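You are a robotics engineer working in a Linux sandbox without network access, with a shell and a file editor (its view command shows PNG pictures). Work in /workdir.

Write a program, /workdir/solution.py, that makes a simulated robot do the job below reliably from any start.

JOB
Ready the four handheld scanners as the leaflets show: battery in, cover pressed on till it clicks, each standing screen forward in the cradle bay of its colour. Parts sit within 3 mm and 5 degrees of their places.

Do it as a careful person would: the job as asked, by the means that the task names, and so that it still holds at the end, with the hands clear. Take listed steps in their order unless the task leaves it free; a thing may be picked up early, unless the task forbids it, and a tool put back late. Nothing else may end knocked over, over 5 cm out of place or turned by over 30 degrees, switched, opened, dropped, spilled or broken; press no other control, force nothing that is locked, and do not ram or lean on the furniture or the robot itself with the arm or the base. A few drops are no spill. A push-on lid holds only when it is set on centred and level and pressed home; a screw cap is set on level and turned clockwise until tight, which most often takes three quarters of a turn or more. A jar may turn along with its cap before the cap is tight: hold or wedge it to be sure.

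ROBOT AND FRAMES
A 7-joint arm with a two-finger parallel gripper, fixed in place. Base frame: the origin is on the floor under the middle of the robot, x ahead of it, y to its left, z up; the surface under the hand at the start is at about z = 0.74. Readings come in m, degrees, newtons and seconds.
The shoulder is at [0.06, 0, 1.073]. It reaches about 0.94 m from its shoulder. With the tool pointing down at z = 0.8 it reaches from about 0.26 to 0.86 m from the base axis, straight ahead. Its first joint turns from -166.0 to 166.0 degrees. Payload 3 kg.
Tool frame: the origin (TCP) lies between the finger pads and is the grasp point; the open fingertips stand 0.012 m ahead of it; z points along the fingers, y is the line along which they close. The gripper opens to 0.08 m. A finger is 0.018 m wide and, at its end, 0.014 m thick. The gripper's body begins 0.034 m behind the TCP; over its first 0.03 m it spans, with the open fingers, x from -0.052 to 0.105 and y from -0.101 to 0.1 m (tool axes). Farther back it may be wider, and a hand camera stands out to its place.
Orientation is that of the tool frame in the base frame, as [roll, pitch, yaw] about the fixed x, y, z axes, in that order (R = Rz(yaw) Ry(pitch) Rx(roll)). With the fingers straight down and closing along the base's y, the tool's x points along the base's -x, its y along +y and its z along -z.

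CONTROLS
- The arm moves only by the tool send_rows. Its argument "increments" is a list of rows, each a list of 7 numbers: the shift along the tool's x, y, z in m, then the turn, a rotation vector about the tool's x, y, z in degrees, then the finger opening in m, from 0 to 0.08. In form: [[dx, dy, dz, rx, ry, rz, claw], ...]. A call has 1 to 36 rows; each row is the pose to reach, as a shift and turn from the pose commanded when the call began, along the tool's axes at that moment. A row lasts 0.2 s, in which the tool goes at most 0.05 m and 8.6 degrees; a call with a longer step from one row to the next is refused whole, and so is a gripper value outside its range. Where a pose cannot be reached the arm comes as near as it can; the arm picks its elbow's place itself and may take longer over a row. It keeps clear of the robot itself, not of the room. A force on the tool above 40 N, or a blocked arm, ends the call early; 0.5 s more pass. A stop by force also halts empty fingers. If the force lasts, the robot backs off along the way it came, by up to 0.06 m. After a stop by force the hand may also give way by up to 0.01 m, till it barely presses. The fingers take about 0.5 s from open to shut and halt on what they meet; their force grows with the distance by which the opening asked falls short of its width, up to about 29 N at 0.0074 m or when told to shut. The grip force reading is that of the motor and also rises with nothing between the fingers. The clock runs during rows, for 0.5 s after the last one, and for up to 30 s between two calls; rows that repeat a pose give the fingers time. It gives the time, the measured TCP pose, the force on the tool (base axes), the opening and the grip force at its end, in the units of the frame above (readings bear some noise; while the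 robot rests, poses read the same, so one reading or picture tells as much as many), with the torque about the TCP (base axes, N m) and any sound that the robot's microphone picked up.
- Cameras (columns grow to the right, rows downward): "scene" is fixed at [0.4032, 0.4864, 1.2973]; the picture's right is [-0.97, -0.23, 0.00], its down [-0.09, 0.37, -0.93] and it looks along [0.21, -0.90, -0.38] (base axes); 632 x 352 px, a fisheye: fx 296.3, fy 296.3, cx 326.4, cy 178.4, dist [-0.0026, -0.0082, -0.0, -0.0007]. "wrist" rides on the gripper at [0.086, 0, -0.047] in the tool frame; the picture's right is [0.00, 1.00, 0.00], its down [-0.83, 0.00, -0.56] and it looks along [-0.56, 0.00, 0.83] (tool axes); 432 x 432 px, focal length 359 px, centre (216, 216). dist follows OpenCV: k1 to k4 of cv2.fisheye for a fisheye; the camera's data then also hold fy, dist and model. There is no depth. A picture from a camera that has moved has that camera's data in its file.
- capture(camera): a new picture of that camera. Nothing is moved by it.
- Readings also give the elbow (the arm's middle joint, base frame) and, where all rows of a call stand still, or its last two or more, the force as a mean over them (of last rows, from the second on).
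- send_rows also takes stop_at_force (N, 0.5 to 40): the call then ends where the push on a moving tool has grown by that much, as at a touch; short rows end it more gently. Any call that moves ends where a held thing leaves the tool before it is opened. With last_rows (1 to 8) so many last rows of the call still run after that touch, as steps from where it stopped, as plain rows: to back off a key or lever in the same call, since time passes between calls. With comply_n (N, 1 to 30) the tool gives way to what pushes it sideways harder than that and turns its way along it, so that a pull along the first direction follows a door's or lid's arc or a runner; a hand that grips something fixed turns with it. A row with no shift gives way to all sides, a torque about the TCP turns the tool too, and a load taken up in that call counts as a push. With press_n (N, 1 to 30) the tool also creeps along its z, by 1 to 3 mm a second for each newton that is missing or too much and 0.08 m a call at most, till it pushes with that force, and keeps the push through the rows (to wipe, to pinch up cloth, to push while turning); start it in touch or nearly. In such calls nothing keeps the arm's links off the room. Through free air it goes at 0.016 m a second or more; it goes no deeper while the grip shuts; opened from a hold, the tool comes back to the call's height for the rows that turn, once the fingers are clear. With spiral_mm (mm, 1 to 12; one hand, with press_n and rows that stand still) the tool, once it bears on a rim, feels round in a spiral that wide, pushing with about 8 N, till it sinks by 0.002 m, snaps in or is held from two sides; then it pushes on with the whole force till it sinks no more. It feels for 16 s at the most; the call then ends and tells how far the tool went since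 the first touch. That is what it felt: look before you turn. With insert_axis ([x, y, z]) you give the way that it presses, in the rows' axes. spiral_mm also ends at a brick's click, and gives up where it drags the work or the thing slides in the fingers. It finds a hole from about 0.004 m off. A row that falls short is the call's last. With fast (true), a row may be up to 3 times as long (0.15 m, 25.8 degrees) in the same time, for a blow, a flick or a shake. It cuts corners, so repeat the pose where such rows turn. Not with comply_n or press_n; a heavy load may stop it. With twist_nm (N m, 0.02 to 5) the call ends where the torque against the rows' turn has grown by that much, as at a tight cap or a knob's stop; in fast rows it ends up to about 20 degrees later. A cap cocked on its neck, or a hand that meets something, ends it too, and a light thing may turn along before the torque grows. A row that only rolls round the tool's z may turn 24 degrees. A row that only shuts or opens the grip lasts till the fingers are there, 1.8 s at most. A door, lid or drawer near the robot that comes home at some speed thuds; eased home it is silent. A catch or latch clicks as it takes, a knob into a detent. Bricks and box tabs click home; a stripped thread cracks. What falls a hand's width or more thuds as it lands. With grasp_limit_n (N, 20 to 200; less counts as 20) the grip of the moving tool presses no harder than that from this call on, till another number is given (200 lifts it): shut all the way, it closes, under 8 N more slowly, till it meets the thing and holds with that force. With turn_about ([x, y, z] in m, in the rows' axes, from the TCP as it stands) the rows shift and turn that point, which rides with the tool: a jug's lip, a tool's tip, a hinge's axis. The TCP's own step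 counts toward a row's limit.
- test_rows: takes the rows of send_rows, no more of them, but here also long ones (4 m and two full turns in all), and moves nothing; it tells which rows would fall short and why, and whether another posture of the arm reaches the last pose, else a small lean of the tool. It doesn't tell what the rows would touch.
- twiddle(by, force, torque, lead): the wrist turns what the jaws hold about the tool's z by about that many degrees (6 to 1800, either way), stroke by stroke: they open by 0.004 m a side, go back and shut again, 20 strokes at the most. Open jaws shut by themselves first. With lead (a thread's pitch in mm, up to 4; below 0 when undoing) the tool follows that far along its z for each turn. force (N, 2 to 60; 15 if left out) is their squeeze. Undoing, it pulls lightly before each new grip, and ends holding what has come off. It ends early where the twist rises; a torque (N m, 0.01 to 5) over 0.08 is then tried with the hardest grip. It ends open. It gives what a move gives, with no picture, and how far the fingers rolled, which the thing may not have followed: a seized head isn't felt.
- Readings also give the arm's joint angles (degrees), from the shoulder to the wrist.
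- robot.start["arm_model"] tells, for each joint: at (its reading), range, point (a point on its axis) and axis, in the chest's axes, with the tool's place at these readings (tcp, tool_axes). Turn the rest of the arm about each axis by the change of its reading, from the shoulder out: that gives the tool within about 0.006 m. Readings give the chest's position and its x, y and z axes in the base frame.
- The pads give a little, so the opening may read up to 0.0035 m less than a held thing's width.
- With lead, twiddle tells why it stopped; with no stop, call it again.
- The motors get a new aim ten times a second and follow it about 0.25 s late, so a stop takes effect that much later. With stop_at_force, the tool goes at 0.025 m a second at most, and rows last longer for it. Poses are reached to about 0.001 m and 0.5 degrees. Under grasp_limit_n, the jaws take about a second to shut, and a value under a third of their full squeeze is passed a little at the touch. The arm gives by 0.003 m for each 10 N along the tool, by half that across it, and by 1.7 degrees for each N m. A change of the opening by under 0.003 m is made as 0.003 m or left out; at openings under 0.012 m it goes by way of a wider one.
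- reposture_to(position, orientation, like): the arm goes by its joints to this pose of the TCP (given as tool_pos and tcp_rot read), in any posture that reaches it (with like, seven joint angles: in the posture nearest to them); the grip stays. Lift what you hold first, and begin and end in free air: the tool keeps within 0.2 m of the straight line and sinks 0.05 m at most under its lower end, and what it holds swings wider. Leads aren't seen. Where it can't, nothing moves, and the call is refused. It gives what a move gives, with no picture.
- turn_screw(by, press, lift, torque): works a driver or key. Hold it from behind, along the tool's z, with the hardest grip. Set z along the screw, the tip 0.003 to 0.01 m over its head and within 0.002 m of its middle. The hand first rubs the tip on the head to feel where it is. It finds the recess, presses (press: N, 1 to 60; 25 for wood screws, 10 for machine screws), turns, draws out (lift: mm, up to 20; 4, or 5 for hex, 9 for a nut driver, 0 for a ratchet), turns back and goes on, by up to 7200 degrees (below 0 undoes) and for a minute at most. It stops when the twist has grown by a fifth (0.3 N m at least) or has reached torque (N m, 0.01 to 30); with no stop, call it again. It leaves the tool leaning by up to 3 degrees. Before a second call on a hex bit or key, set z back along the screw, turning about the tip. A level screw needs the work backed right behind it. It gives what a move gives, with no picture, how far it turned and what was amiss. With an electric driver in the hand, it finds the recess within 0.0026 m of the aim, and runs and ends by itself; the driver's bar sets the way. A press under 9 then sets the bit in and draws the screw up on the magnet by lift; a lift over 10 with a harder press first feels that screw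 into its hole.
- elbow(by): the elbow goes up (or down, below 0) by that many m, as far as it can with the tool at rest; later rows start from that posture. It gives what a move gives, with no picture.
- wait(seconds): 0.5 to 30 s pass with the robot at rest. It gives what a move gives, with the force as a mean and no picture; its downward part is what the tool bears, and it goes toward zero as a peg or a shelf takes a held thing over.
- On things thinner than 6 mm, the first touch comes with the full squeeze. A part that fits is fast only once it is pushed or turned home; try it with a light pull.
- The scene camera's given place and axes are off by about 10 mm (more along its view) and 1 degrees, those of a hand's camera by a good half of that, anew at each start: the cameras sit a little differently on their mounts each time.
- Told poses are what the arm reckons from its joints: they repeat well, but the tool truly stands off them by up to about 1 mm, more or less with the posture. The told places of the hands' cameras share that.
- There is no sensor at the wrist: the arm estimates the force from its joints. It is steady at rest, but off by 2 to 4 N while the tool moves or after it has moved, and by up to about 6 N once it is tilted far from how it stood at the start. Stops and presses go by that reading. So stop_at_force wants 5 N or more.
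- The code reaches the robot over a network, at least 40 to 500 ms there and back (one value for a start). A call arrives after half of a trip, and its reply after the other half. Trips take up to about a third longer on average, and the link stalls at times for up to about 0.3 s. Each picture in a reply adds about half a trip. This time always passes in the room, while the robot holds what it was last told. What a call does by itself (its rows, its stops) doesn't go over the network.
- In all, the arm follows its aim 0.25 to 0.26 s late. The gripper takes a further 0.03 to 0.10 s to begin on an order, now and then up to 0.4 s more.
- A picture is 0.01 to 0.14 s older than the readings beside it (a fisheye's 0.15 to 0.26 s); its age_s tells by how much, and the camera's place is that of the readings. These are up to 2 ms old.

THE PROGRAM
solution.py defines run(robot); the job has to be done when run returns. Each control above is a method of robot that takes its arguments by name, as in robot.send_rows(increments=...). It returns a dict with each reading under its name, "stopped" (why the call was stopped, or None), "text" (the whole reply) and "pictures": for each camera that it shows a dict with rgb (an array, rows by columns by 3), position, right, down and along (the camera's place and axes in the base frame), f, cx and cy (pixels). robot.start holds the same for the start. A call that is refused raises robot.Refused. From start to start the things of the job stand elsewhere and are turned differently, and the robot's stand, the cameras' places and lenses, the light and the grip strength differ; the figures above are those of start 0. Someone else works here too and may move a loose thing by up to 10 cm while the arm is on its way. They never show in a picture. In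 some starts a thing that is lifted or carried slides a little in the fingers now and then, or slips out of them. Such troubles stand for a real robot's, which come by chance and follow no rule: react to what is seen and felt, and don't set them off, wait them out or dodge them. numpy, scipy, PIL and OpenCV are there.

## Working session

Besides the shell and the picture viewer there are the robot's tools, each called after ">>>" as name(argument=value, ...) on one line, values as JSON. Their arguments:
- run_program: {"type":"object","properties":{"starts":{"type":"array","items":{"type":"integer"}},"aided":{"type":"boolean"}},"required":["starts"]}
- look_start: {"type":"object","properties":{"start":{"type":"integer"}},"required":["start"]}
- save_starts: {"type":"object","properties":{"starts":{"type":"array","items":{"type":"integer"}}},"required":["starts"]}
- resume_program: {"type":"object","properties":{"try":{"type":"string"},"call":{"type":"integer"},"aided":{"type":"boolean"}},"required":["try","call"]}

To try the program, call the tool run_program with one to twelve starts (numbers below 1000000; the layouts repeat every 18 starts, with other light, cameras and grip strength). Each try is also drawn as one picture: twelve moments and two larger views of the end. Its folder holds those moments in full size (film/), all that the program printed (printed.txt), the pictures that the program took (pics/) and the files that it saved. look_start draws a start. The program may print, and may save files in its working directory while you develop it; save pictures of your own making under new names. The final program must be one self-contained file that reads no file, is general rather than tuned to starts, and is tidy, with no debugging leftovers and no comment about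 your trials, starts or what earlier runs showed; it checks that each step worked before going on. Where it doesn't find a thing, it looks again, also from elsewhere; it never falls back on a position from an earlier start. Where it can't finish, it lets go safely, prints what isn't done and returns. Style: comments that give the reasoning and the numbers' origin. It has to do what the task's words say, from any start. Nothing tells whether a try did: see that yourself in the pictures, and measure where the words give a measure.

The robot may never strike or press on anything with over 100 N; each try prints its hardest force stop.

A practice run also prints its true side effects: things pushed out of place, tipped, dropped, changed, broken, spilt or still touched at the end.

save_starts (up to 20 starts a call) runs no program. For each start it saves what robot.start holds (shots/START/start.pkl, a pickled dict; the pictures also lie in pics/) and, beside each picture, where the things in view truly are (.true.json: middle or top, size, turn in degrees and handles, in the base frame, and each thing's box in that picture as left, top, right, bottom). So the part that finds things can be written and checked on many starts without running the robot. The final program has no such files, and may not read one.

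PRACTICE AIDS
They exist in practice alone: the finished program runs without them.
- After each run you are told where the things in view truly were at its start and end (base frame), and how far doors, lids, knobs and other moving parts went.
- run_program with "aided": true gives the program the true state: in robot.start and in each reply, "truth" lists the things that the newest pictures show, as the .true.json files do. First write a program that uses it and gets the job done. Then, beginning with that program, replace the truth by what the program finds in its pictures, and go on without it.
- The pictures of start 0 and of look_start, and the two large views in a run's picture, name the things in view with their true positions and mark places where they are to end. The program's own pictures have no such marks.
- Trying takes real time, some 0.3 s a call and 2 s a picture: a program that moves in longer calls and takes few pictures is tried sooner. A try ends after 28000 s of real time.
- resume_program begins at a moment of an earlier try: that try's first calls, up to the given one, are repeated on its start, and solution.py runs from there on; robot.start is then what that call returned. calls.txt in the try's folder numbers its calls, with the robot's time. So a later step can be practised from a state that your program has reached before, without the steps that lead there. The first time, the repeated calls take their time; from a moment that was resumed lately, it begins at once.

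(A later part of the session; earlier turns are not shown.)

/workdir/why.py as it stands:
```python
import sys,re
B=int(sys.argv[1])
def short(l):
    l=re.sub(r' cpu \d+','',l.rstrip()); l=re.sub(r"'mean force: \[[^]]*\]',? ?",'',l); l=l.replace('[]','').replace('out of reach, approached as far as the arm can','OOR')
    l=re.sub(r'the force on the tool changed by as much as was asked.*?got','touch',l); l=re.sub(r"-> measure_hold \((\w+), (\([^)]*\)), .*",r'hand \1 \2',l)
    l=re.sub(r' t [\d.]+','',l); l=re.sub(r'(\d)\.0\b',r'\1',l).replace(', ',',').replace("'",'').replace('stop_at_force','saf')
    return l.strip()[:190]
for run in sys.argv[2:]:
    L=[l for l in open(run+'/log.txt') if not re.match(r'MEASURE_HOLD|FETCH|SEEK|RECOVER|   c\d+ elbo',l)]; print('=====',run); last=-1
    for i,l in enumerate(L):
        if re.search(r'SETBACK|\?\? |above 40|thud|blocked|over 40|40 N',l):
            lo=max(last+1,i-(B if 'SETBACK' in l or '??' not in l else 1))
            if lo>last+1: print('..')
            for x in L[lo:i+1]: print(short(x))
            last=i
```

```bash
cd /workdir; python3 why.py 4 runs/015_start5 runs/015_start6 runs/015_start7; grep -n 'stopped in' runs/015_start6/log.txt | grep -v 'as much as' | cut -c1-400
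```

```text
===== runs/015_start5
..
-> lower [-0.3,0.4,0.1] [-0.04,0.1]
-> reach_for ([0.748,70.38,0.762,-14.536,0],(0.052),(0.038))
c95 send 2  [311,705.3,762.6] F [0.1,-0.6,1.6] o 0.0372 32.8 q [63,61,10,70,-12,50,20]
c96 send 4  [311.1,705.5,820.3] F [-1.1,-1.1,0.5] o 0 25.6 q [62,55,11,72,-11,54,20] [stopped in row 4: the held thing left the tool; the commanded pose is now the measured one]
!! SETBACK the battery slipped out of the fingers
..
LOOK v060 c201
?? HELD cover truly off by [-3,-0.9,2.1] tilt 1 vs 0
..
LOOK v070 c260
?? HELD yellow scanner truly off by [40.6,-0.4,2.1] tilt 65 vs 34
..
LOOK v071 c265
?? HELD yellow scanner truly off by [67.2,-0.1,78.7] tilt 59 vs 73
fit measure_hold yellow scanner q 0.07 seen 0.18 d ([-1.7,-0.3,-1],[0,0.3,-0.2]) (T,black bat,[-13.3,-16.5,91.4],-36,59)
hand False ([-42,-0,-21.2],[179.9,-27.6,0])
!! SETBACK the yellow scanner cannot be made out in the fingers
..
c268 send 4  [424.4,439.6,895.6] F [-0.7,0.3,-2.4] o 0.056 32.6 q [38,23,12,145,0,-32,-7] [OOR: row 1 (row 1: joint 6 at its end (1 is at the shoulder); short by 0.024 m and 6 degrees)]
c269 send 4  [424.4,438,896] F [-0.4,0.1,-2.3] o 0.056 32.3 q [38,22,12,145,0,-32,-7] [OOR: row 1 (row 1: joint 6 at its end (1 is at the shoulder); short by 0.024 m and 6 degrees)]
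c270 send 9  [327.8,323.2,1020.5] F [-0.6,0.4,-2] o 0.056 32.6 q [38,-22,-1,171,-43,-18,30]
c271 repo 0 {position: [0.3286163373583253,0.32287035061181807,1.0209115019755048],orientation: [179.99999999999997,0,-126.4853024567565],like: [(50.24078053947628),-19,0,146,0,53,(-3.273917
!! SETBACK the arm does not get to its aim
..
LOOK v072 c274
?? HELD yellow scanner truly off by [79.2,-0.5,71.9] tilt 146 vs 1
..
c278 send 4  [375,377.6,825.9] F [0.2,0.6,0.4] o 0.0678 0 q [47,28,3,117,-2,63,1]
c279 send 7  [348.3,343.6,834.3] F [0,0.1,0.8] o 0.0798 0 q [46,11,3,147,-2,22,2]
LOOK v073 c280
fit contradicted yellow scanner q 0.08 seen 1.00 d ([3.2,0.2,-0.1],[0,0,-0.5]) (T,black bat,[66.2,79.2,6.9],-40,180)
!! SETBACK the yellow scanner is no longer where it was
..
LOOK v113 c382
?? HELD red scanner truly off by [24.2,0.3,2.5] tilt 61 vs 46
..
LOOK v118 c414
?? HELD green scanner truly off by [33.9,0.3,8.7] tilt 68 vs 52
..
LOOK v122 c442
?? HELD white scanner truly off by [32.9,-0.1,8.9] tilt 67 vs 52
===== runs/015_start6
..
c140 send 17  [606.6,-25.4,819.2] F [-0.6,0.9,0.2] o 0.0459 33.1 q [10,25,-12,127,11,29,4]
LOOK v042 c141
fit measure_hold cover q 0.92 seen 0.48 d ([-0,-0.2,1.7],[0,0,0]) (T,black bat,[-1.5,-0.6,-0.1],75,0)
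hand True ([0,-0.2,6.3],[180,-0,180])
!! SETBACK the cover has slid in the fingers
..
LOOK v043 c144
fit measure_hold cover q 1.00 seen 0.48 d ([-0.1,-0.1,0.1],[0,0,-0]) (T,black bat,[-1.2,-0.9,0.7],75,0)
hand True ([0.1,-0.3,6.1],[-180,0,-180])
c145 send 4  [584.1,-130.6,811.8] F [0.7,1.1,-0.7] o 0.0459 33.3 q [0,25,-13,128,12,27,-8]
c146 send 14 {saf: 7} [584.1,-130.5,752.9] F [-0.4,0,-0.8] o 0.0459 33.1 q [-2,34,-10,126,15,21,-11] [stops so far: 1,the hardest at 40 N,stopped in row 14: the force on the tool passed its 
-> lower [-0.1,-0.1,1.5] [-0.12,-0.1]
c147 send 2  [584.2,-130.6,752.9] F [-0.4,-0.1,-0.9] o 0.0578 0.2 q [-2,34,-10,126,15,21,-11] [stops so far: 1,the hardest at 40 N]
c148 send 4  [584.7,-130.8,832.8] F [-0.3,-0.3,-1.7] o 0.0578 0 q [1,23,-14,129,11,30,-7] [stops so far: 1,the hardest at 40 N]
c149 send 16  [693,-346,834.8] F [-0.4,1,0.4] o 0.0799 0 q [-7,52,-28,82,27,53,61] [stops so far: 1,the hardest at 40 N]
LOOK v044 c150
fit contradicted cover q 1.00 seen 1.00 d ([-3.7,-0.3,-0.2],[0,0,0]) (T,black bat,[-0.8,-0.7,0.7],166,0)
c151 send 2  [692.5,-349.3,834.7] F [0.1,1.6,-0.9] o 0.0598 0 q [-7,52,-28,82,27,54,61] [stops so far: 1,the hardest at 40 N]
c152 send 17 {saf: 7} [692.2,-349.8,755.1] F [0,1.4,0.8] o 0.0598 0.1 q [-10,60,-25,79,30,48,60] [stops so far: 1,the hardest at 40 N]
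-> lower [-0,-0.1,0.2] [0.02,0.1]
-> reach_for ([0.722,-28.946,0.755,-74.976,0],(0.06),(0.046))
c153 send 2  [692.2,-349.8,755.1] F [0,1.4,0.8] o 0.0456 33.2 q [-10,60,-25,79,30,48,60] [stops so far: 1,the hardest at 40 N]
c154 send 4  [692.4,-349.6,813.2] F [0.6,0.6,-1.6] o 0.0456 33 q [-8,54,-27,81,28,52,61] [stops so far: 1,the hardest at 40 N]
LINE_UP green scanner cover
c156 send 16  [606.7,-25.3,819.5] F [-0.3,-0.6,0.1] o 0.0456 33.1 q [-19,25,15,127,-13,29,20] [stops so far: 1,the hardest at 40 N]
LOOK v045 c157
fit measure_hold cover q 0.92 seen 0.68 d ([0.7,1,-0.3],[0,0,0.5]) (T,black bat,[-1.2,-1.1,0.2],-104,0)
hand True ([0.7,-1,8.3],[180,0,-0.5])
fit measure_scanner green scanner q 0.93 seen 0.52 d ([0.4,0.3,0.1],[0,0,0.1]) (T,green han,[-1.2,-1.2,0.8],76,0)
c158 send 3  [606.9,-24.8,795.7] F [0.8,-0.6,-1] o 0.0456 33 q [-17,29,13,126,-14,26,22] [stops so far: 1,the hardest at 40 N]
c159 send 8 {saf: 7} [607.2,-24.8,780.2] F [-0.1,1,0.8] o 0.0456 33 q [-18,31,14,126,-17,25,24] [stops so far: 1,the hardest at 40 N,"stopped in row 8: touch"]
-> lower [0.1,-0.2,2.5] [-0.03,-0]
LOOK v046 c160
fit measure_scanner green scanner q 1.00 seen 0.31 d ([-0.1,-0.3,-0.2],[0,0,-0.2]) (T,green han,[-1,-1,0.6],76,0)
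c161 send 7 {press_n: 16} [607.9,-24.8,779.8] F [-3.8,1.5,15.8] o 0.0456 32.7 q [-18,31,13,126,-17,24,24] [stops so far: 1,the hardest at 40 N]
c162 send 7 {press_n: 23} [608,-24.8,778.9] F [-6.5,1.6,22.7] o 0.0456 32.8 q [-18,31,13,126,-17,25,24] [heard: snap,stops so far: 1,the hardest at 40 N]
c163 send 1  [608,-24.8,779] F [-0.2,1.4,6.3] o 0.0456 33.1 q [-18,31,13,126,-17,24,24] [stops so far: 1,the hardest at 40 N]
c164 send 2  [606.8,-25.1,775.8] F [0,0,-0.3] o 0.0578 0.1 q [-17,32,13,126,-17,24,24] [stops so far: 1,the hardest at 40 N]
c165 send 4  [606.8,-24.3,856.2] F [0.4,-0.5,-1.4] o 0.0578 0.1 q [-20,20,17,128,-11,33,20] [stops so far: 1,the hardest at 40 N]
..
fit measure_scanner green scanner q 0.91 seen 0.58 d ([-1.2,-0.4,-0.4],[0,0,0.2]) (T,green han,[-0.8,-0.9,0.2],76,0)
fit check_seat cover q 1.00 seen 1.00 d ([0.3,0,0.1],[-0.5,-0.2,-0.1]) (T,black bat,[-0.7,-1,0.8],-105,0)
FIT white scanner cover
REACH_FOR cover
c167 send 7  [583.8,-130.2,834.9] F [1,0.7,0] o 0.0796 0.1 q [-28,22,14,129,-10,30,8] [stops so far: 1,the hardest at 40 N]
LOOK v048 c168
c169 send 2  [585.1,-130.3,835] F [0.3,0.2,-0.6] o 0.0598 0.1 q [-28,22,14,129,-10,30,8] [stops so far: 1,the hardest at 40 N]
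c170 send 18 {saf: 7} [584.3,-130.6,754.4] F [-0.2,0.2,-0.7] o 0.0598 0.1 q [-25,34,9,126,-14,21,10] [stops so far: 1,the hardest at 40 N]
-> lower [-0,0,-0.5] [0.29,0]
-> reach_for ([0.54,-13.987,0.755,-0.006,0],(0.06),(0.046))
c171 send 2  [584.2,-130.7,754.5] F [-0.2,0.2,-0.7] o 0.0459 33 q [-25,34,9,126,-14,21,10] [stops so far: 1,the hardest at 40 N]
c172 send 4  [584.1,-130.7,812.3] F [-0.5,0.1,-0.1] o 0.0459 32.8 q [-29,25,14,128,-13,27,9] [stops so far: 1,the hardest at 40 N]
LINE_UP white scanner cover
c173 send 13  [628.8,167,819.7] F [0.5,-0.5,-0.4] o 0.0459 32.8 q [-4,32,20,117,-18,34,26] [stops so far: 1,the hardest at 40 N]
LOOK v049 c174
fit measure_hold cover q 0.89 seen 0.66 d ([-0.2,-0.6,0.2],[0,0,-0.1]) (T,black bat,[-0.4,-0.5,-0.1],91,0)
hand True ([0.2,-0.6,7.8],[180,-0,-179.9])
fit measure_scanner white scanner q 0.99 seen 0.53 d ([0.4,0.2,-0.2],[0,0,0.1]) (T,white han,[-1.2,-1,1],91,0)
c175 send 3  [629.1,167.3,795] F [-0.1,0.1,-0.8] o 0.0459 32.8 q [-2,35,18,116,-20,32,28] [stops so far: 1,the hardest at 40 N]
c176 send 7 {saf: 7} [629.6,167.5,779.7] F [0.3,0.5,-0.3] o 0.0459 33.2 q [-2,37,17,116,-21,30,29] [stops so far: 1,the hardest at 40 N,"stopped in row 7: touch"]
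-> lower [0.3,0,2.4] [-0,0.1]
LOOK v050 c177
fit measure_scanner white scanner q 1.00 seen 0.31 d ([-0.1,0.1,-0.5],[0,0,-0.2]) (T,white han,[-1.1,-1.1,0.5],91,0)
c178 send 7 {press_n: 16} [630.3,168,779.4] F [-3.6,-0.3,15.8] o 0.0459 33.1 q [-1,37,17,116,-21,30,29] [stops so far: 1,the hardest at 40 N]
c179 send 7 {press_n: 23} [630.2,167.8,778.4] F [-6.7,-2.4,22.9] o 0.0459 33 q [-2,37,17,115,-21,30,28] [heard: snap,stops so far: 1,the hardest at 40 N]
c180 send 1  [630.2,167.8,778.4] F [-0.6,-0.6,7.6] o 0.0459 33.2 q [-2,37,17,116,-21,30,28] [stops so far: 1,the hardest at 40 N]
c181 send 2  [629.3,167.7,774.3] F [1.2,-0.7,-0.4] o 0.0578 0 q [-2,38,17,116,-21,30,28] [stops so far: 1,the hardest at 40 N]
c182 send 4  [629.1,167.6,854.4] F [-0.8,0.5,-1.6] o 0.0578 0.1 q [-4,28,21,118,-16,37,25] [stops so far: 1,the hardest at 40 N]
..
fit measure_scanner white scanner q 0.91 seen 0.58 d ([-1.1,-1,0.3],[0,0,0.1]) (T,white han,[-1.1,-0,0.8],91,0)
fit check_seat cover q 1.00 seen 1.00 d ([0.1,0.1,-0.3],[-0.4,0,0.1]) (T,black bat,[-0.9,-0.2,0.9],91,0)
SHIFT yellow scanner
REACH_FOR yellow scanner
c185 send 7  [623.6,65.7,837.3] F [1,1,-0.4] o 0.0799 0 q [-13,26,19,123,-15,33,15] [stops so far: 1,the hardest at 40 N]
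LOOK v052 c186
c187 send 2  [623.7,65.7,837.3] F [0.9,1,-0.4] o 0.0697 0 q [-13,26,19,123,-15,33,15] [stops so far: 1,the hardest at 40 N]
c188 send 18 {saf: 7} [623.4,64.9,756.6] F [1.2,1,-0.4] o 0.0697 0 q [-8,37,13,120,-20,25,19] [stops so far: 1,the hardest at 40 N]
-> lower [-0,-0.8,-0.3] [-0.08,-0.2]
-> reach_for ([0.567,6.651,0.757,-5.371,0],(0.0694),(0.0554))
c189 send 2  [623.4,64.5,756.7] F [-2,-1.1,6.9] o 0.0558 33.5 q [-8,37,13,120,-20,25,19] [stops so far: 1,the hardest at 40 N]
c190 send 4  [623.2,63.9,814.6] F [-0.2,0.2,-3.6] o 0.0558 33.2 q [-13,29,18,123,-17,31,17] [stops so far: 1,the hardest at 40 N]
SET_DOWN
c191 send 9  [583.3,-130,815.7] F [-0.1,0.8,-2.5] o 0.0558 33.3 q [-27,25,12,129,-11,28,8] [stops so far: 1,the hardest at 40 N]
LOOK v053 c192
fit measure_hold yellow scanner q 0.93 seen 0.48 d ([-0,0.6,-0.5],[-0.3,-0.4,0.1]) (T,yellow ha,[-1.9,-0.6,-0.3],75,0)
hand True ([-0,-0.6,5],[179.7,0.4,-0.1])
c193 send 4  [584.3,-130.2,815.8] F [-0.8,0.5,-3.5] o 0.0558 32.9 q [-27,25,12,129,-11,27,8] [stops so far: 1,the hardest at 40 N]
c194 send 14 {saf: 7} [584.3,-130.5,756.8] F [0.6,0.9,1.7] o 0.0558 32.8 q [-25,33,9,126,-14,21,10] [stops so far: 1,the hardest at 40 N]
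-> lower [0.2,-0.5,1.4] [-0.08,-0.33]
c195 send 2  [584.1,-130.5,756.7] F [-0.1,1.3,1] o 0.068 0.1 q [-24,33,9,126,-14,21,10] [stops so far: 1,the hardest at 40 N]
c196 send 4  [583.6,-130.4,837] F [0.5,1.2,-0.3] o 0.068 0 q [-27,22,13,129,-10,30,7] [stops so far: 1,the hardest at 40 N]
DOCK yellow scanner
RAISE_UP yellow scanner
REACH_FOR yellow scanner
c197 send 5  [534.2,-118.7,833.9] F [0.6,0.2,-0.6] o 0.0799 0.2 q [-28,16,13,140,-9,25,6] [stops so far: 1,the hardest at 40 N]
LOOK v054 c198
c199 send 2  [534.4,-117.8,834] F [0.5,-0.1,-0.2] o 0.07 0.1 q [-28,16,13,140,-9,25,6] [stops so far: 1,the hardest at 40 N]
c200 send 18 {saf: 7} [533.8,-117.9,753.9] F [1.1,0.4,0.8] o 0.07 0 q [-26,29,9,136,-16,15,12] [stops so far: 1,the hardest at 40 N]
-> lower [-0,-0,-0] [-0.08,0.1]
-> reach_for ([0.488,-13.969,0.754,-0.049,0],(0.0694),(0.0554))
c201 send 2  [533.8,-118,753.9] F [1.4,0.2,0.7] o 0.0558 33.5 q [-26,29,9,136,-16,15,12] [stops so far: 1,the hardest at 40 N]
c202 send 2  [533.8,-118,753.9] F [0.8,0,0.5] o 0.0598 0 q [-26,29,9,136,-16,15,12] [stops so far: 1,the hardest at 40 N]
c203 send 2  [533.8,-118,753.9] F [0.8,0.1,0.6] o 0.0561 7.2 q [-26,29,9,136,-16,15,12] [stops so far: 1,the hardest at 40 N]
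c204 send 2  [533.8,-118,753.9] F [0.7,0,0.5] o 0.0592 0 q [-26,29,9,136,-16,15,12] [stops so far: 1,the hardest at 40 N]
c205 send 2  [533.8,-118,753.9] F [0.7,-0.1,0.5] o 0.0561 7.1 q [-26,29,9,136,-16,15,12] [stops so far: 1,the hardest at 40 N]
c206 send 2  [533.8,-118,753.9] F [0.7,0,0.5] o 0.0592 0.1 q [-26,29,9,136,-16,15,12] [stops so far: 1,the hardest at 40 N]
c207 send 2  [533.8,-118,753.9] F [0.8,0,0.7] o 0.0561 5.9 q [-26,29,9,136,-16,15,12] [stops so far: 1,the hardest at 40 N]
c208 send 19  [595.8,-133.6,881.4] F [1.7,-0.3,-3] o 0.0561 6.6 q [-14,16,-4,143,-20,-9,17] [stops so far: 1,the hardest at 40 N]
c209 send 2  [596,-133.6,881.7] F [1.4,-0.7,-3.2] o 0.0558 32.9 q [-14,16,-4,143,-20,-8,17] [stops so far: 1,the hardest at 40 N]
..
LOOK v055 c210
?? HELD yellow scanner truly off by [11,0.2,3.4] tilt 60 vs 56
fit measure_hold yellow scanner q 0.32 seen 0.83 d ([0.8,0.5,-11.4],[0.4,-3.6,0.2]) (T,yellow ha,[-2.1,-0.2,2.6],76,60)
hand True ([6.5,-0.5,59.9],[171.7,88.6,-8.8])
c211 send 5  [595.8,-133.4,893.6] F [3.2,-0.6,-3.3] o 0.0558 32.7 q [-3,17,-14,146,-16,-18,16] [stops so far: 1,the hardest at 40 N]
c212 send 2  [595.9,-133.5,893.8] F [3,-0.5,-3.3] o 0.0561 7.2 q [-4,16,-14,146,-17,-17,16] [stops so far: 1,the hardest at 40 N]
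c213 send 2  [595.9,-133.5,893.8] F [3.1,-0.5,-3.3] o 0.0561 7 q [-4,16,-14,146,-17,-17,16] [stops so far: 1,the hardest at 40 N]
c214 send 2  [596.1,-133.5,894.1] F [3.3,-0.8,-3] o 0.0558 33.1 q [-4,16,-14,146,-17,-17,16] [stops so far: 1,the hardest at 40 N]
LOOK v056 c215
?? HELD yellow scanner truly off by [6.8,1,-0.3] tilt 55 vs 48
fit measure_hold yellow scanner q 0.76 seen 0.84 d ([1.3,0.1,-6.9],[-0.1,-7,-0]) (T,yellow ha,[-0.5,-1.1,-0],76,55)
hand True ([6.8,-0.6,59.9],[171.7,89.2,-8.7])
c216 send 5  [595.8,-133.9,905.2] F [2.9,-0.6,-3.4] o 0.0558 32 q [3,17,-21,148,-15,-26,16] [stops so far: 1,the hardest at 40 N]
c217 send 2  [596.3,-134.2,904.8] F [1.7,-1,-3.7] o 0.0561 7.1 q [3,18,-21,147,-16,-25,16] [stops so far: 1,the hardest at 40 N]
c218 send 2  [596.4,-134,904.7] F [1.3,-1.4,-2.6] o 0.0561 7 q [3,18,-21,147,-16,-25,16] [stops so far: 1,the hardest at 40 N]
c219 send 2  [596.6,-134,905.1] F [1.3,-1.2,-2.1] o 0.0558 32.3 q [3,17,-21,147,-16,-25,16] [stops so far: 1,the hardest at 40 N]
LOOK v057 c220
?? HELD yellow scanner truly off by [20.1,1,-1.7] tilt 62 vs 43
fit measure_hold yellow scanner q 0.12 seen 0.92 d ([0.5,-0.1,-5.2],[0,0.9,-0]) (T,blue batt,[3,-1.9,-0.7],76,62)
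hand True ([20.5,-0.7,58.5],[0.8,78.1,-179.6])
c221 send 9  [596.4,-133.9,917.6] F [0.5,-0.3,-3.4] o 0.0558 32.2 q [-42,11,27,135,-11,23,7] [stops so far: 1,the hardest at 40 N]
c222 send 19  [786.4,234,935.6] F [0.7,-0.1,-2.7] o 0.0558 32.6 q [-1,44,25,81,-28,49,33] [stops so far: 1,the hardest at 40 N]
LOOK v058 c223
fit measure_hold yellow scanner q 0.97 seen 0.83 d ([-0.2,-0.3,-0.5],[0.4,-0.2,-0]) (T,yellow ha,[-0,-1.2,-0.1],90,90)
hand True ([21,-0.4,58.6],[1,77.9,-179.8])
fit dock cradle q 0.73 seen 0.37 d ([1.7,-2.2,0],[0,0,0.1]) (T,white han,[145.7,-68.9,-11.6],91,0)
c224 send 4  [788.2,231.2,935.2] F [1,-0.5,-2.8] o 0.0558 33 q [-1,44,25,81,-27,49,33] [stops so far: 1,the hardest at 40 N]
LOOK v059 c225
fit measure_hold yellow scanner q 0.97 seen 0.83 d ([0,0,0.1],[0.1,0,-0]) (T,yellow ha,[-0.1,-1,0.6],90,90)
hand True ([20.9,-0.4,58.6],[1.1,77.9,-179.8])
fit dock cradle q 0.33 seen 0.36 d ([0.2,-0.2,0],[0,0,0]) (T,white han,[145.9,-69.1,-11.6],91,0)
c226 send 13 {saf: 10} [788.2,231.5,892.7] F [1.5,-0.8,3.2] o 0.0558 32.7 q [0,47,24,81,-29,46,34] [stops so far: 1,the hardest at 40 N]
-> lower [0.4,0,2.9] [0.29,-0.07]
c227 send 2  [788.3,231.3,892.6] F [0.7,0,-0.2] o 0.068 0 q [0,47,24,81,-29,45,34] [stops so far: 1,the hardest at 40 N]
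c228 send 4  [771.3,231.5,971.9] F [0.5,0.8,-0.9] o 0.068 0 q [-2,38,26,85,-25,51,32] [stops so far: 1,the hardest at 40 N]
..
fit check_berth yellow scanner q 0.98 seen 0.83 d ([0.2,-0.1,-0.2],[-0.3,-0,-0]) (T,yellow ha,[-0.5,-0.8,0.4],90,90)
DOCK red scanner
RAISE_UP red scanner
REACH_FOR red scanner
c230 send 16  [413.5,282.3,833.4] F [0.6,0.1,-0.5] o 0.0799 0 q [-2,15,36,146,-22,24,48] [stops so far: 1,the hardest at 40 N]
LOOK v061 c231
c232 send 2  [413.5,282.4,833.4] F [0.7,0.1,-0.5] o 0.07 0.1 q [-2,15,36,146,-22,24,48] [stops so far: 1,the hardest at 40 N]
c233 send 17 {saf: 7} [413.5,282.2,754.5] F [-0.4,0.2,1.1] o 0.07 0.1 q [11,28,20,141,-39,15,61] [stops so far: 1,the hardest at 40 N]
-> lower [0.6,0.1,0.6] [-0.01,0]
-> reach_for ([0.452,38.639,0.754,-32.63,0],(0.0694),(0.0554))
c234 send 2  [414.1,281.7,754.4] F [-0.5,0.4,0] o 0.0558 33.1 q [11,28,20,141,-39,15,61] [stops so far: 1,the hardest at 40 N]
c235 send 2  [414.3,281.8,755.1] F [-1,0.8,-0.1] o 0.0588 0.1 q [11,28,21,141,-38,16,61] [stops so far: 1,the hardest at 40 N]
c236 send 2  [414.3,281.7,755] F [-1,0.8,-0.1] o 0.0561 7.1 q [11,28,21,141,-38,16,61] [stops so far: 1,the hardest at 40 N]
c237 send 2  [414.3,281.7,755] F [-1,0.8,-0.1] o 0.0592 0.1 q [11,28,21,141,-38,16,61] [stops so far: 1,the hardest at 40 N]
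c238 send 2  [414.3,281.7,755] F [-0.9,0.8,-0.1] o 0.0561 6.8 q [11,28,21,141,-38,16,61] [stops so far: 1,the hardest at 40 N]
c239 send 2  [414.3,281.7,755] F [-1,0.8,-0.1] o 0.0592 0.1 q [11,28,21,141,-38,16,61] [stops so far: 1,the hardest at 40 N]
c240 send 2  [414.3,281.7,755] F [-1.1,0.7,0] o 0.0561 6.8 q [11,28,21,141,-38,16,61] [stops so far: 1,the hardest at 40 N]
c241 send 2  [414.3,281.7,755] F [-1,0.8,-0.1] o 0.0592 0.1 q [11,28,21,141,-38,16,61] [stops so far: 1,the hardest at 40 N]
c242 send 2  [414.3,281.7,755] F [-1,0.7,0] o 0.0561 7 q [11,28,21,141,-38,16,61] [stops so far: 1,the hardest at 40 N]
c243 send 2  [414.3,281.7,755] F [-0.9,0.9,-0.1] o 0.0592 0 q [11,28,21,141,-38,16,61] [stops so far: 1,the hardest at 40 N]
c244 send 2  [414.3,281.7,755] F [-0.9,0.9,-0.1] o 0.0561 3.5 q [11,28,21,141,-38,16,61] [stops so far: 1,the hardest at 40 N]
c245 send 19  [476.1,289,881.9] F [0.8,-0.4,-1.7] o 0.0561 2.9 q [32,10,-2,141,-82,11,103] [stops so far: 1,the hardest at 40 N]
c246 send 2  [476.2,288.9,882.1] F [0.8,-0.4,-3.9] o 0.0558 33.4 q [32,10,-2,141,-81,11,102] [stops so far: 1,the hardest at 40 N]
..
LOOK v062 c247
?? HELD red scanner truly off by [28.1,0.9,9.4] tilt 67 vs 56
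fit measure_hold red scanner q 0.04 seen 0.83 d ([0.3,0.7,3.4],[-0.2,4.7,-0.8]) (T,black bat,[6.7,-0.3,13.1],96,67)
hand True ([23,-0.4,66],[1.4,84.4,-179.1])
c248 send 8  [475.8,288.7,894.4] F [1.2,0.4,-2.6] o 0.0558 32.7 q [21,8,14,140,-11,28,38] [stops so far: 1,the hardest at 40 N]
c249 send 18  [796.9,143.4,940.6] F [0.1,0.7,-1.9] o 0.0558 32.4 q [6,41,8,79,-8,55,15] [stops so far: 1,the hardest at 40 N]
LOOK v063 c250
fit measure_hold red scanner q 1.00 seen 0.95 d ([-0.4,0.2,-0.4],[0.1,-0.1,-0]) (T,red handh,[-0.9,-1.4,0.3],90,90)
hand True ([23.4,-0.7,66.3],[1.2,84.3,-179.4])
fit dock cradle q 0.95 seen 0.69 d ([-0.9,-0.2,0],[0,0,0]) (T,red handh,[-1.2,-45.1,-131.6],90,90)
c251 send 2  [796.4,143.3,941.6] F [0.9,0.7,-3.8] o 0.0558 32.8 q [6,41,8,79,-7,55,15] [stops so far: 1,the hardest at 40 N]
c252 send 13 {saf: 10} [796.7,144,899.3] F [1,-0.6,1.2] o 0.0558 32.9 q [6,44,7,80,-8,51,16] [stops so far: 1,the hardest at 40 N]
-> lower [0.6,0.5,2.8] [-0.24,-0.11]
c253 send 2  [796.4,144,899.4] F [0.2,-0.2,-1.5] o 0.068 0.1 q [6,44,7,80,-8,51,16] [stops so far: 1,the hardest at 40 N]
c254 send 4  [788.3,144,979] F [0.5,0.9,-0.3] o 0.068 0 q [6,37,8,80,-7,58,15] [stops so far: 1,the hardest at 40 N]
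..
fit check_berth red scanner q 1.00 seen 0.83 d ([0.5,-0.5,0.1],[-0.2,-0,0]) (T,red handh,[-0.5,-0.6,0.7],90,90)
DOCK green scanner
RAISE_UP green scanner
REACH_FOR green scanner
c256 send 13  [560.4,-12.8,833.9] F [1.1,0.3,-1.2] o 0.0799 0 q [-5,17,3,137,-2,26,14] [stops so far: 1,the hardest at 40 N]
LOOK v065 c257
c258 send 2  [560.5,-12.8,833.9] F [1.1,0.3,-1.2] o 0.07 0 q [-5,17,3,137,-2,26,14] [stops so far: 1,the hardest at 40 N]
c259 send 17 {saf: 7} [559.9,-12,753.9] F [0.8,0.2,0.2] o 0.07 0 q [-4,30,2,135,-3,16,15] [stops so far: 1,the hardest at 40 N]
-> lower [-0.6,1,-0] [-0.1,-0]
-> reach_for ([0.501,-1.487,0.754,-12.508,0],(0.0694),(0.0554))
c260 send 2  [559.5,-11.7,753.9] F [-0.5,-0.1,0.1] o 0.0558 33.3 q [-4,29,2,135,-3,16,15] [stops so far: 1,the hardest at 40 N]
c261 send 2  [559.5,-11.7,754] F [-0.1,0.1,-0.3] o 0.0588 0.1 q [-4,29,2,135,-3,16,15] [stops so far: 1,the hardest at 40 N]
c262 send 2  [559.5,-11.7,753.9] F [0,0,-0.3] o 0.0561 7 q [-4,29,2,135,-3,16,15] [stops so far: 1,the hardest at 40 N]
c263 send 2  [559.5,-11.6,753.9] F [-0.1,0.1,-0.3] o 0.0592 0.1 q [-4,29,2,135,-3,16,15] [stops so far: 1,the hardest at 40 N]
c264 send 2  [559.5,-11.7,753.9] F [-0.1,0.1,-0.3] o 0.0561 6.4 q [-4,29,2,135,-3,16,15] [stops so far: 1,the hardest at 40 N]
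c265 send 19  [622,-27.9,881.4] F [2.2,-0.1,-3.3] o 0.0561 6.6 q [22,19,-25,142,-10,-7,24] [stops so far: 1,the hardest at 40 N]
c266 send 2  [622.2,-27.8,881.9] F [2.2,0.1,-3.2] o 0.0558 32.4 q [22,18,-25,141,-10,-6,24] [stops so far: 1,the hardest at 40 N]
..
LOOK v066 c267
?? HELD green scanner truly off by [18.7,1,4] tilt 66 vs 56
fit measure_hold green scanner q 0.16 seen 0.82 d ([1.1,-2.9,-4.9],[0.8,-5.9,1.2]) (T,blue batt,[1,2.5,2.7],-104,66)
hand True ([14.1,-0.7,60.8],[1.9,84.8,-178.8])
c268 send 8  [622.3,-27.9,894.2] F [-0.2,-1.3,-2.4] o 0.0558 32.6 q [6,16,-8,129,2,30,10] [stops so far: 1,the hardest at 40 N]
c269 send 12  [789,55.3,934.6] F [0.1,-0.6,-2.7] o 0.0558 32.8 q [5,38,-1,85,1,52,4] [stops so far: 1,the hardest at 40 N]
LOOK v067 c270
fit measure_hold green scanner q 0.97 seen 0.85 d ([-0.2,-0.1,-0.3],[0.1,0,0.1]) (T,green han,[-0.2,-1.1,-0.4],90,90)
hand True ([14.5,-0.6,61],[2.7,84.8,-178.1])
fit dock cradle q 0.99 seen 0.75 d ([-0.6,-0,0],[0,0,-0]) (T,red handh,[-0.8,-45.1,-90.6],90,90)
c271 send 13 {saf: 10} [788.6,55.7,893] F [-1.1,0.2,2.5] o 0.0558 32.6 q [5,41,-1,86,0,48,4] [stops so far: 1,the hardest at 40 N]
-> lower [0.1,0.3,2.8] [0.09,-0.15]
c272 send 2  [788.6,55.7,892.5] F [0,0.1,-1.9] o 0.068 0.1 q [5,41,-1,86,0,48,4] [stops so far: 1,the hardest at 40 N]
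c273 send 4  [781.9,55.8,972.1] F [-0.3,0.2,0.5] o 0.068 0 q [6,34,-1,86,0,55,4] [stops so far: 1,the hardest at 40 N]
..
fit check_berth green scanner q 0.88 seen 0.83 d ([0.3,-0.7,-0],[0.1,-0.1,0.1]) (T,green han,[-0.5,-0.4,0.5],90,90)
DOCK white scanner
RAISE_UP white scanner
REACH_FOR white scanner
c275 send 11  [582.3,166.1,834.7] F [0.9,-0.6,-0.4] o 0.0799 0 q [15,22,2,128,-1,30,17] [stops so far: 1,the hardest at 40 N]
LOOK v069 c276
c277 send 2  [581.4,166,833.5] F [0.5,0.2,0.1] o 0.07 0.2 q [15,22,2,128,-1,29,17] [stops so far: 1,the hardest at 40 N]
c278 send 17 {saf: 7} [581.5,166.2,754.3] F [0.6,-0.1,2.1] o 0.07 0.1 q [16,34,1,125,-2,21,18] [stops so far: 1,the hardest at 40 N]
-> lower [-0.4,-0.1,0.4] [0.12,0.1]
-> reach_for ([0.548,17.672,0.754,-15.888,0],(0.0694),(0.0554))
c279 send 2  [581.5,166.2,754.3] F [0.2,-0.3,2.7] o 0.0558 33.1 q [16,34,1,125,-2,21,18] [stops so far: 1,the hardest at 40 N]
c280 send 2  [581.5,166.2,754.3] F [0.6,-0.2,2.1] o 0.0598 0 q [16,34,1,125,-2,21,18] [stops so far: 1,the hardest at 40 N]
c281 send 2  [581.5,166,754.5] F [0.5,-1.2,2.4] o 0.0561 7 q [16,34,2,125,-2,21,17] [stops so far: 1,the hardest at 40 N]
c282 send 2  [581.4,166,754.4] F [0.3,-0.7,2.2] o 0.0592 0 q [16,34,2,125,-2,21,17] [stops so far: 1,the hardest at 40 N]
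c283 send 2  [581.4,166,754.5] F [0.2,-0.9,2.2] o 0.0561 6.6 q [16,34,2,125,-2,21,17] [stops so far: 1,the hardest at 40 N]
c284 send 2  [581.5,166,754.5] F [0.3,-0.8,2.2] o 0.0592 0 q [16,34,2,125,-2,21,17] [stops so far: 1,the hardest at 40 N]
c285 send 2  [581.5,166,754.5] F [0.2,-0.7,2.4] o 0.0561 6.2 q [16,34,2,125,-2,21,17] [stops so far: 1,the hardest at 40 N]
c286 send 19  [645.2,168.3,881.5] F [1.1,0.1,-3.2] o 0.0561 6.5 q [37,24,-22,132,-13,-2,30] [stops so far: 1,the hardest at 40 N]
c287 send 2  [645.3,168.4,881.8] F [1.9,-0.3,-3.1] o 0.0558 32.7 q [37,23,-22,132,-13,-2,30] [stops so far: 1,the hardest at 40 N]
..
LOOK v070 c288
?? HELD white scanner truly off by [10,0.9,4] tilt 58 vs 56
fit measure_hold white scanner q 0.30 seen 0.83 d ([4.1,-0.8,-6.8],[1.8,4,1.9]) (T,white han,[-1.1,-0.1,8],92,58)
hand True ([5.1,-0.2,60.7],[178.4,87.1,-2.2])
c289 send 5  [645,169.1,893.3] F [2.8,-1.8,-2.9] o 0.0558 32.7 q [50,26,-35,135,-12,-12,34] [stops so far: 1,the hardest at 40 N]
c290 send 2  [645.1,169.1,893.5] F [2.5,-1.7,-2.9] o 0.0561 7.7 q [50,26,-35,135,-12,-12,34] [stops so far: 1,the hardest at 40 N]
c291 send 2  [645.1,169.1,893.5] F [2.5,-1.6,-2.8] o 0.0561 7.3 q [50,26,-35,135,-12,-12,34] [stops so far: 1,the hardest at 40 N]
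c292 send 2  [645.2,169.2,892.8] F [2.6,-2.2,-2.4] o 0.0558 32.6 q [51,26,-36,135,-12,-12,34] [stops so far: 1,the hardest at 40 N]
LOOK v071 c293
?? HELD white scanner truly off by [19.1,0.6,-0.7] tilt 61 vs 43
fit measure_hold white scanner q 0.21 seen 0.94 d ([1.9,-1.5,-2.7],[0.3,4.4,2]) (T,black bat,[-1.4,0.2,-2],92,61)
hand True ([15.8,-0.4,59.7],[1.1,82.7,-179.3])
c294 send 9  [644.8,169.6,905] F [1.2,0.7,-2.7] o 0.0558 32.8 q [23,20,-7,120,1,33,15] [stops so far: 1,the hardest at 40 N]
c295 send 16  [789,-32.5,934.5] F [0.1,-0.3,-2.7] o 0.0558 32.9 q [5,37,-9,88,7,48,-7] [stops so far: 1,the hardest at 40 N]
LOOK v072 c296
fit measure_hold white scanner q 0.88 seen 0.84 d ([-0.1,-0.2,-0.7],[0.1,-0.2,-0.1]) (T,white han,[-0.9,-0.8,0.2],90,90)
hand True ([16.5,-0.2,59.7],[0.8,82.6,-179.8])
fit dock cradle q 1.00 seen 0.58 d ([-0.8,0.3,0],[0,0,-0.1]) (T,green han,[-1.6,43.2,-90.6],90,90)
c297 send 2  [788,-32.3,934.8] F [1.2,-0.1,-2.5] o 0.0558 32.8 q [5,36,-9,89,7,48,-7] [stops so far: 1,the hardest at 40 N]
c298 send 13 {saf: 10} [788,-32.4,892.5] F [-1.6,-0.4,4.9] o 0.0558 32.7 q [4,40,-8,89,8,44,-7] [stops so far: 1,the hardest at 40 N]
-> lower [-0,0.2,2.9] [0.15,-0.14]
c299 send 2  [787.7,-32.3,892.4] F [1.2,-0.9,-0.2] o 0.068 0 q [4,40,-8,90,8,44,-7] [stops so far: 1,the hardest at 40 N]
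c300 send 4  [777.3,-32.3,972.3] F [0.7,0.1,-0.2] o 0.068 0 q [5,32,-9,91,6,51,-6] [stops so far: 1,the hardest at 40 N]
LOOK v073 c301
CHECK_BERTH white scanner
fit check_berth white scanner q 0.95 seen 0.83 d ([0.7,0.1,-0.5],[0.2,0.1,0.1]) (T,white han,[-1.2,-0.9,0.9],90,90)
c302 send 11  [509.8,-20.2,990] F [0.6,0.4,-0.5] o 0.068 0 q [7,-10,-10,143,-2,47,2] [stops so far: 1,the hardest at 40 N]
===== runs/015_start7
..
c40 send 15  [444.2,362,819.9] F [0.7,-0.2,-1.7] o 0.0374 23.1 q [51,22,-7,132,5,26,-6]
LOOK v016 c41
fit measure_hold battery q 0.60 seen 0.66 d ([-0.9,1,0.2],[0,0,-0]) (T,blue batt,[-1,1,1.1],-44,0)
hand True ([0.9,0.9,15.7],[179.9,-7.9,-179.9])
!! SETBACK the battery has slid in the fingers
..
LOOK v017 c44
?? HELD battery truly off by [-0.2,-1.4,-1.7] tilt 8 vs 0
..
c59 send 7 {saf: 7} [445,363.8,778.8] F [0.3,0.4,0] o 0.0374 22.9 q [50,28,-6,130,7,22,-8] ["stopped in row 7: touch"]
-> lower [0.3,0.5,1.6] [0.03,0.2]
LOOK v020 c60
fit measure_scanner yellow scanner q 0.47 seen 0.28 d ([0.1,-0,-0.1],[0,0,-0]) (T,yellow ha,[-0.3,1.4,1.6],-44,0)
!! SETBACK the yellow scanner is no longer where it was
..
LOOK v035 c97
?? HELD battery truly off by [-0.5,-2.1,3.8] tilt 4 vs 0
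..
c127 send 2  [267.5,739.9,763.1] F [-0.4,-0.5,-0.8] o 0.0374 22.8 q [70,66,7,60,-8,54,39]
c128 send 4  [267.4,740.3,820.8] F [-0.1,0.9,-1.5] o 0.0374 22.8 q [70,59,7,63,-7,58,39]
LINE_UP green scanner battery
c129 send 18  [346.8,684.6,820.9] F [0.3,-0.3,-1.5] o 0 16.7 q [62,53,7,76,-7,52,31] [stopped in row 3: the held thing left the tool; the commanded pose is now the measured one]
!! SETBACK the battery slipped out of the fingers
..
-> lower [0.5,-0.1,-0.7] [0.3,-0.1]
-> reach_for ([0.834,77.654,0.759,-15.488,18],(0.07200000000000001),(0.058))
c151 send 2  [239.2,815.3,758.9] F [0.1,-1.5,2.5] o 0.0576 23.3 q [74,74,8,50,-18,39,25]
c152 send 4  [239.7,814.7,816.3] F [-0.2,-1.5,-0.9] o 0 17 q [73,66,9,57,-18,41,25] [stopped in row 4: the held thing left the tool; the commanded pose is now the measured one]
!! SETBACK the battery slipped out of the fingers
..
c293 send 2  [557.1,242.4,755.5] F [-0.1,-0.4,-0.5] o 0.056 4.5 q [-3,39,26,122,-37,27,-155]
c294 send 2  [557.1,242.4,755.5] F [0.1,-0.4,-0.5] o 0.0589 0.1 q [-3,39,26,122,-37,27,-155]
c295 send 2  [557,242.4,755.5] F [-0.1,-0.6,-0.7] o 0.056 4.7 q [-3,39,26,122,-37,27,-155]
c296 send 19  [547.9,237.6,805.6] F [0.1,-0.4,-1.1] o 0.0531 0.1 q [-7,36,34,116,-26,50,-163] [stopped in row 6: the held thing left the tool; the commanded pose is now the measured one]
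!! SETBACK the yellow scanner slipped out of the fingers
..
LOOK v082 c319
?? HELD yellow scanner truly off by [41.2,0.5,3.8] tilt 71 vs 42
..
LOOK v086 c342
?? HELD red scanner truly off by [34.4,-0,5] tilt 71 vs 50
..
LOOK v090 c361
?? HELD green scanner truly off by [33.2,-0.2,4.7] tilt 73 vs 52
..
LOOK v094 c388
?? HELD white scanner truly off by [37.4,-0.5,4.6] tilt 73 vs 50
263:   c146 send 14 {'stop_at_force': 7} t 250.9 [584.1, -130.5, 752.9] F [-0.4, 0.0, -0.8] o 0.0459 33.1 q [-2, 34, -10, 126, 15, 21, -11] ['stops so far: 1, the hardest at 40 N', 'stopped in row 14: the force on the tool passed its limit at 40 N (the readings are from after the stop); the commanded pose is now the measured one']
```

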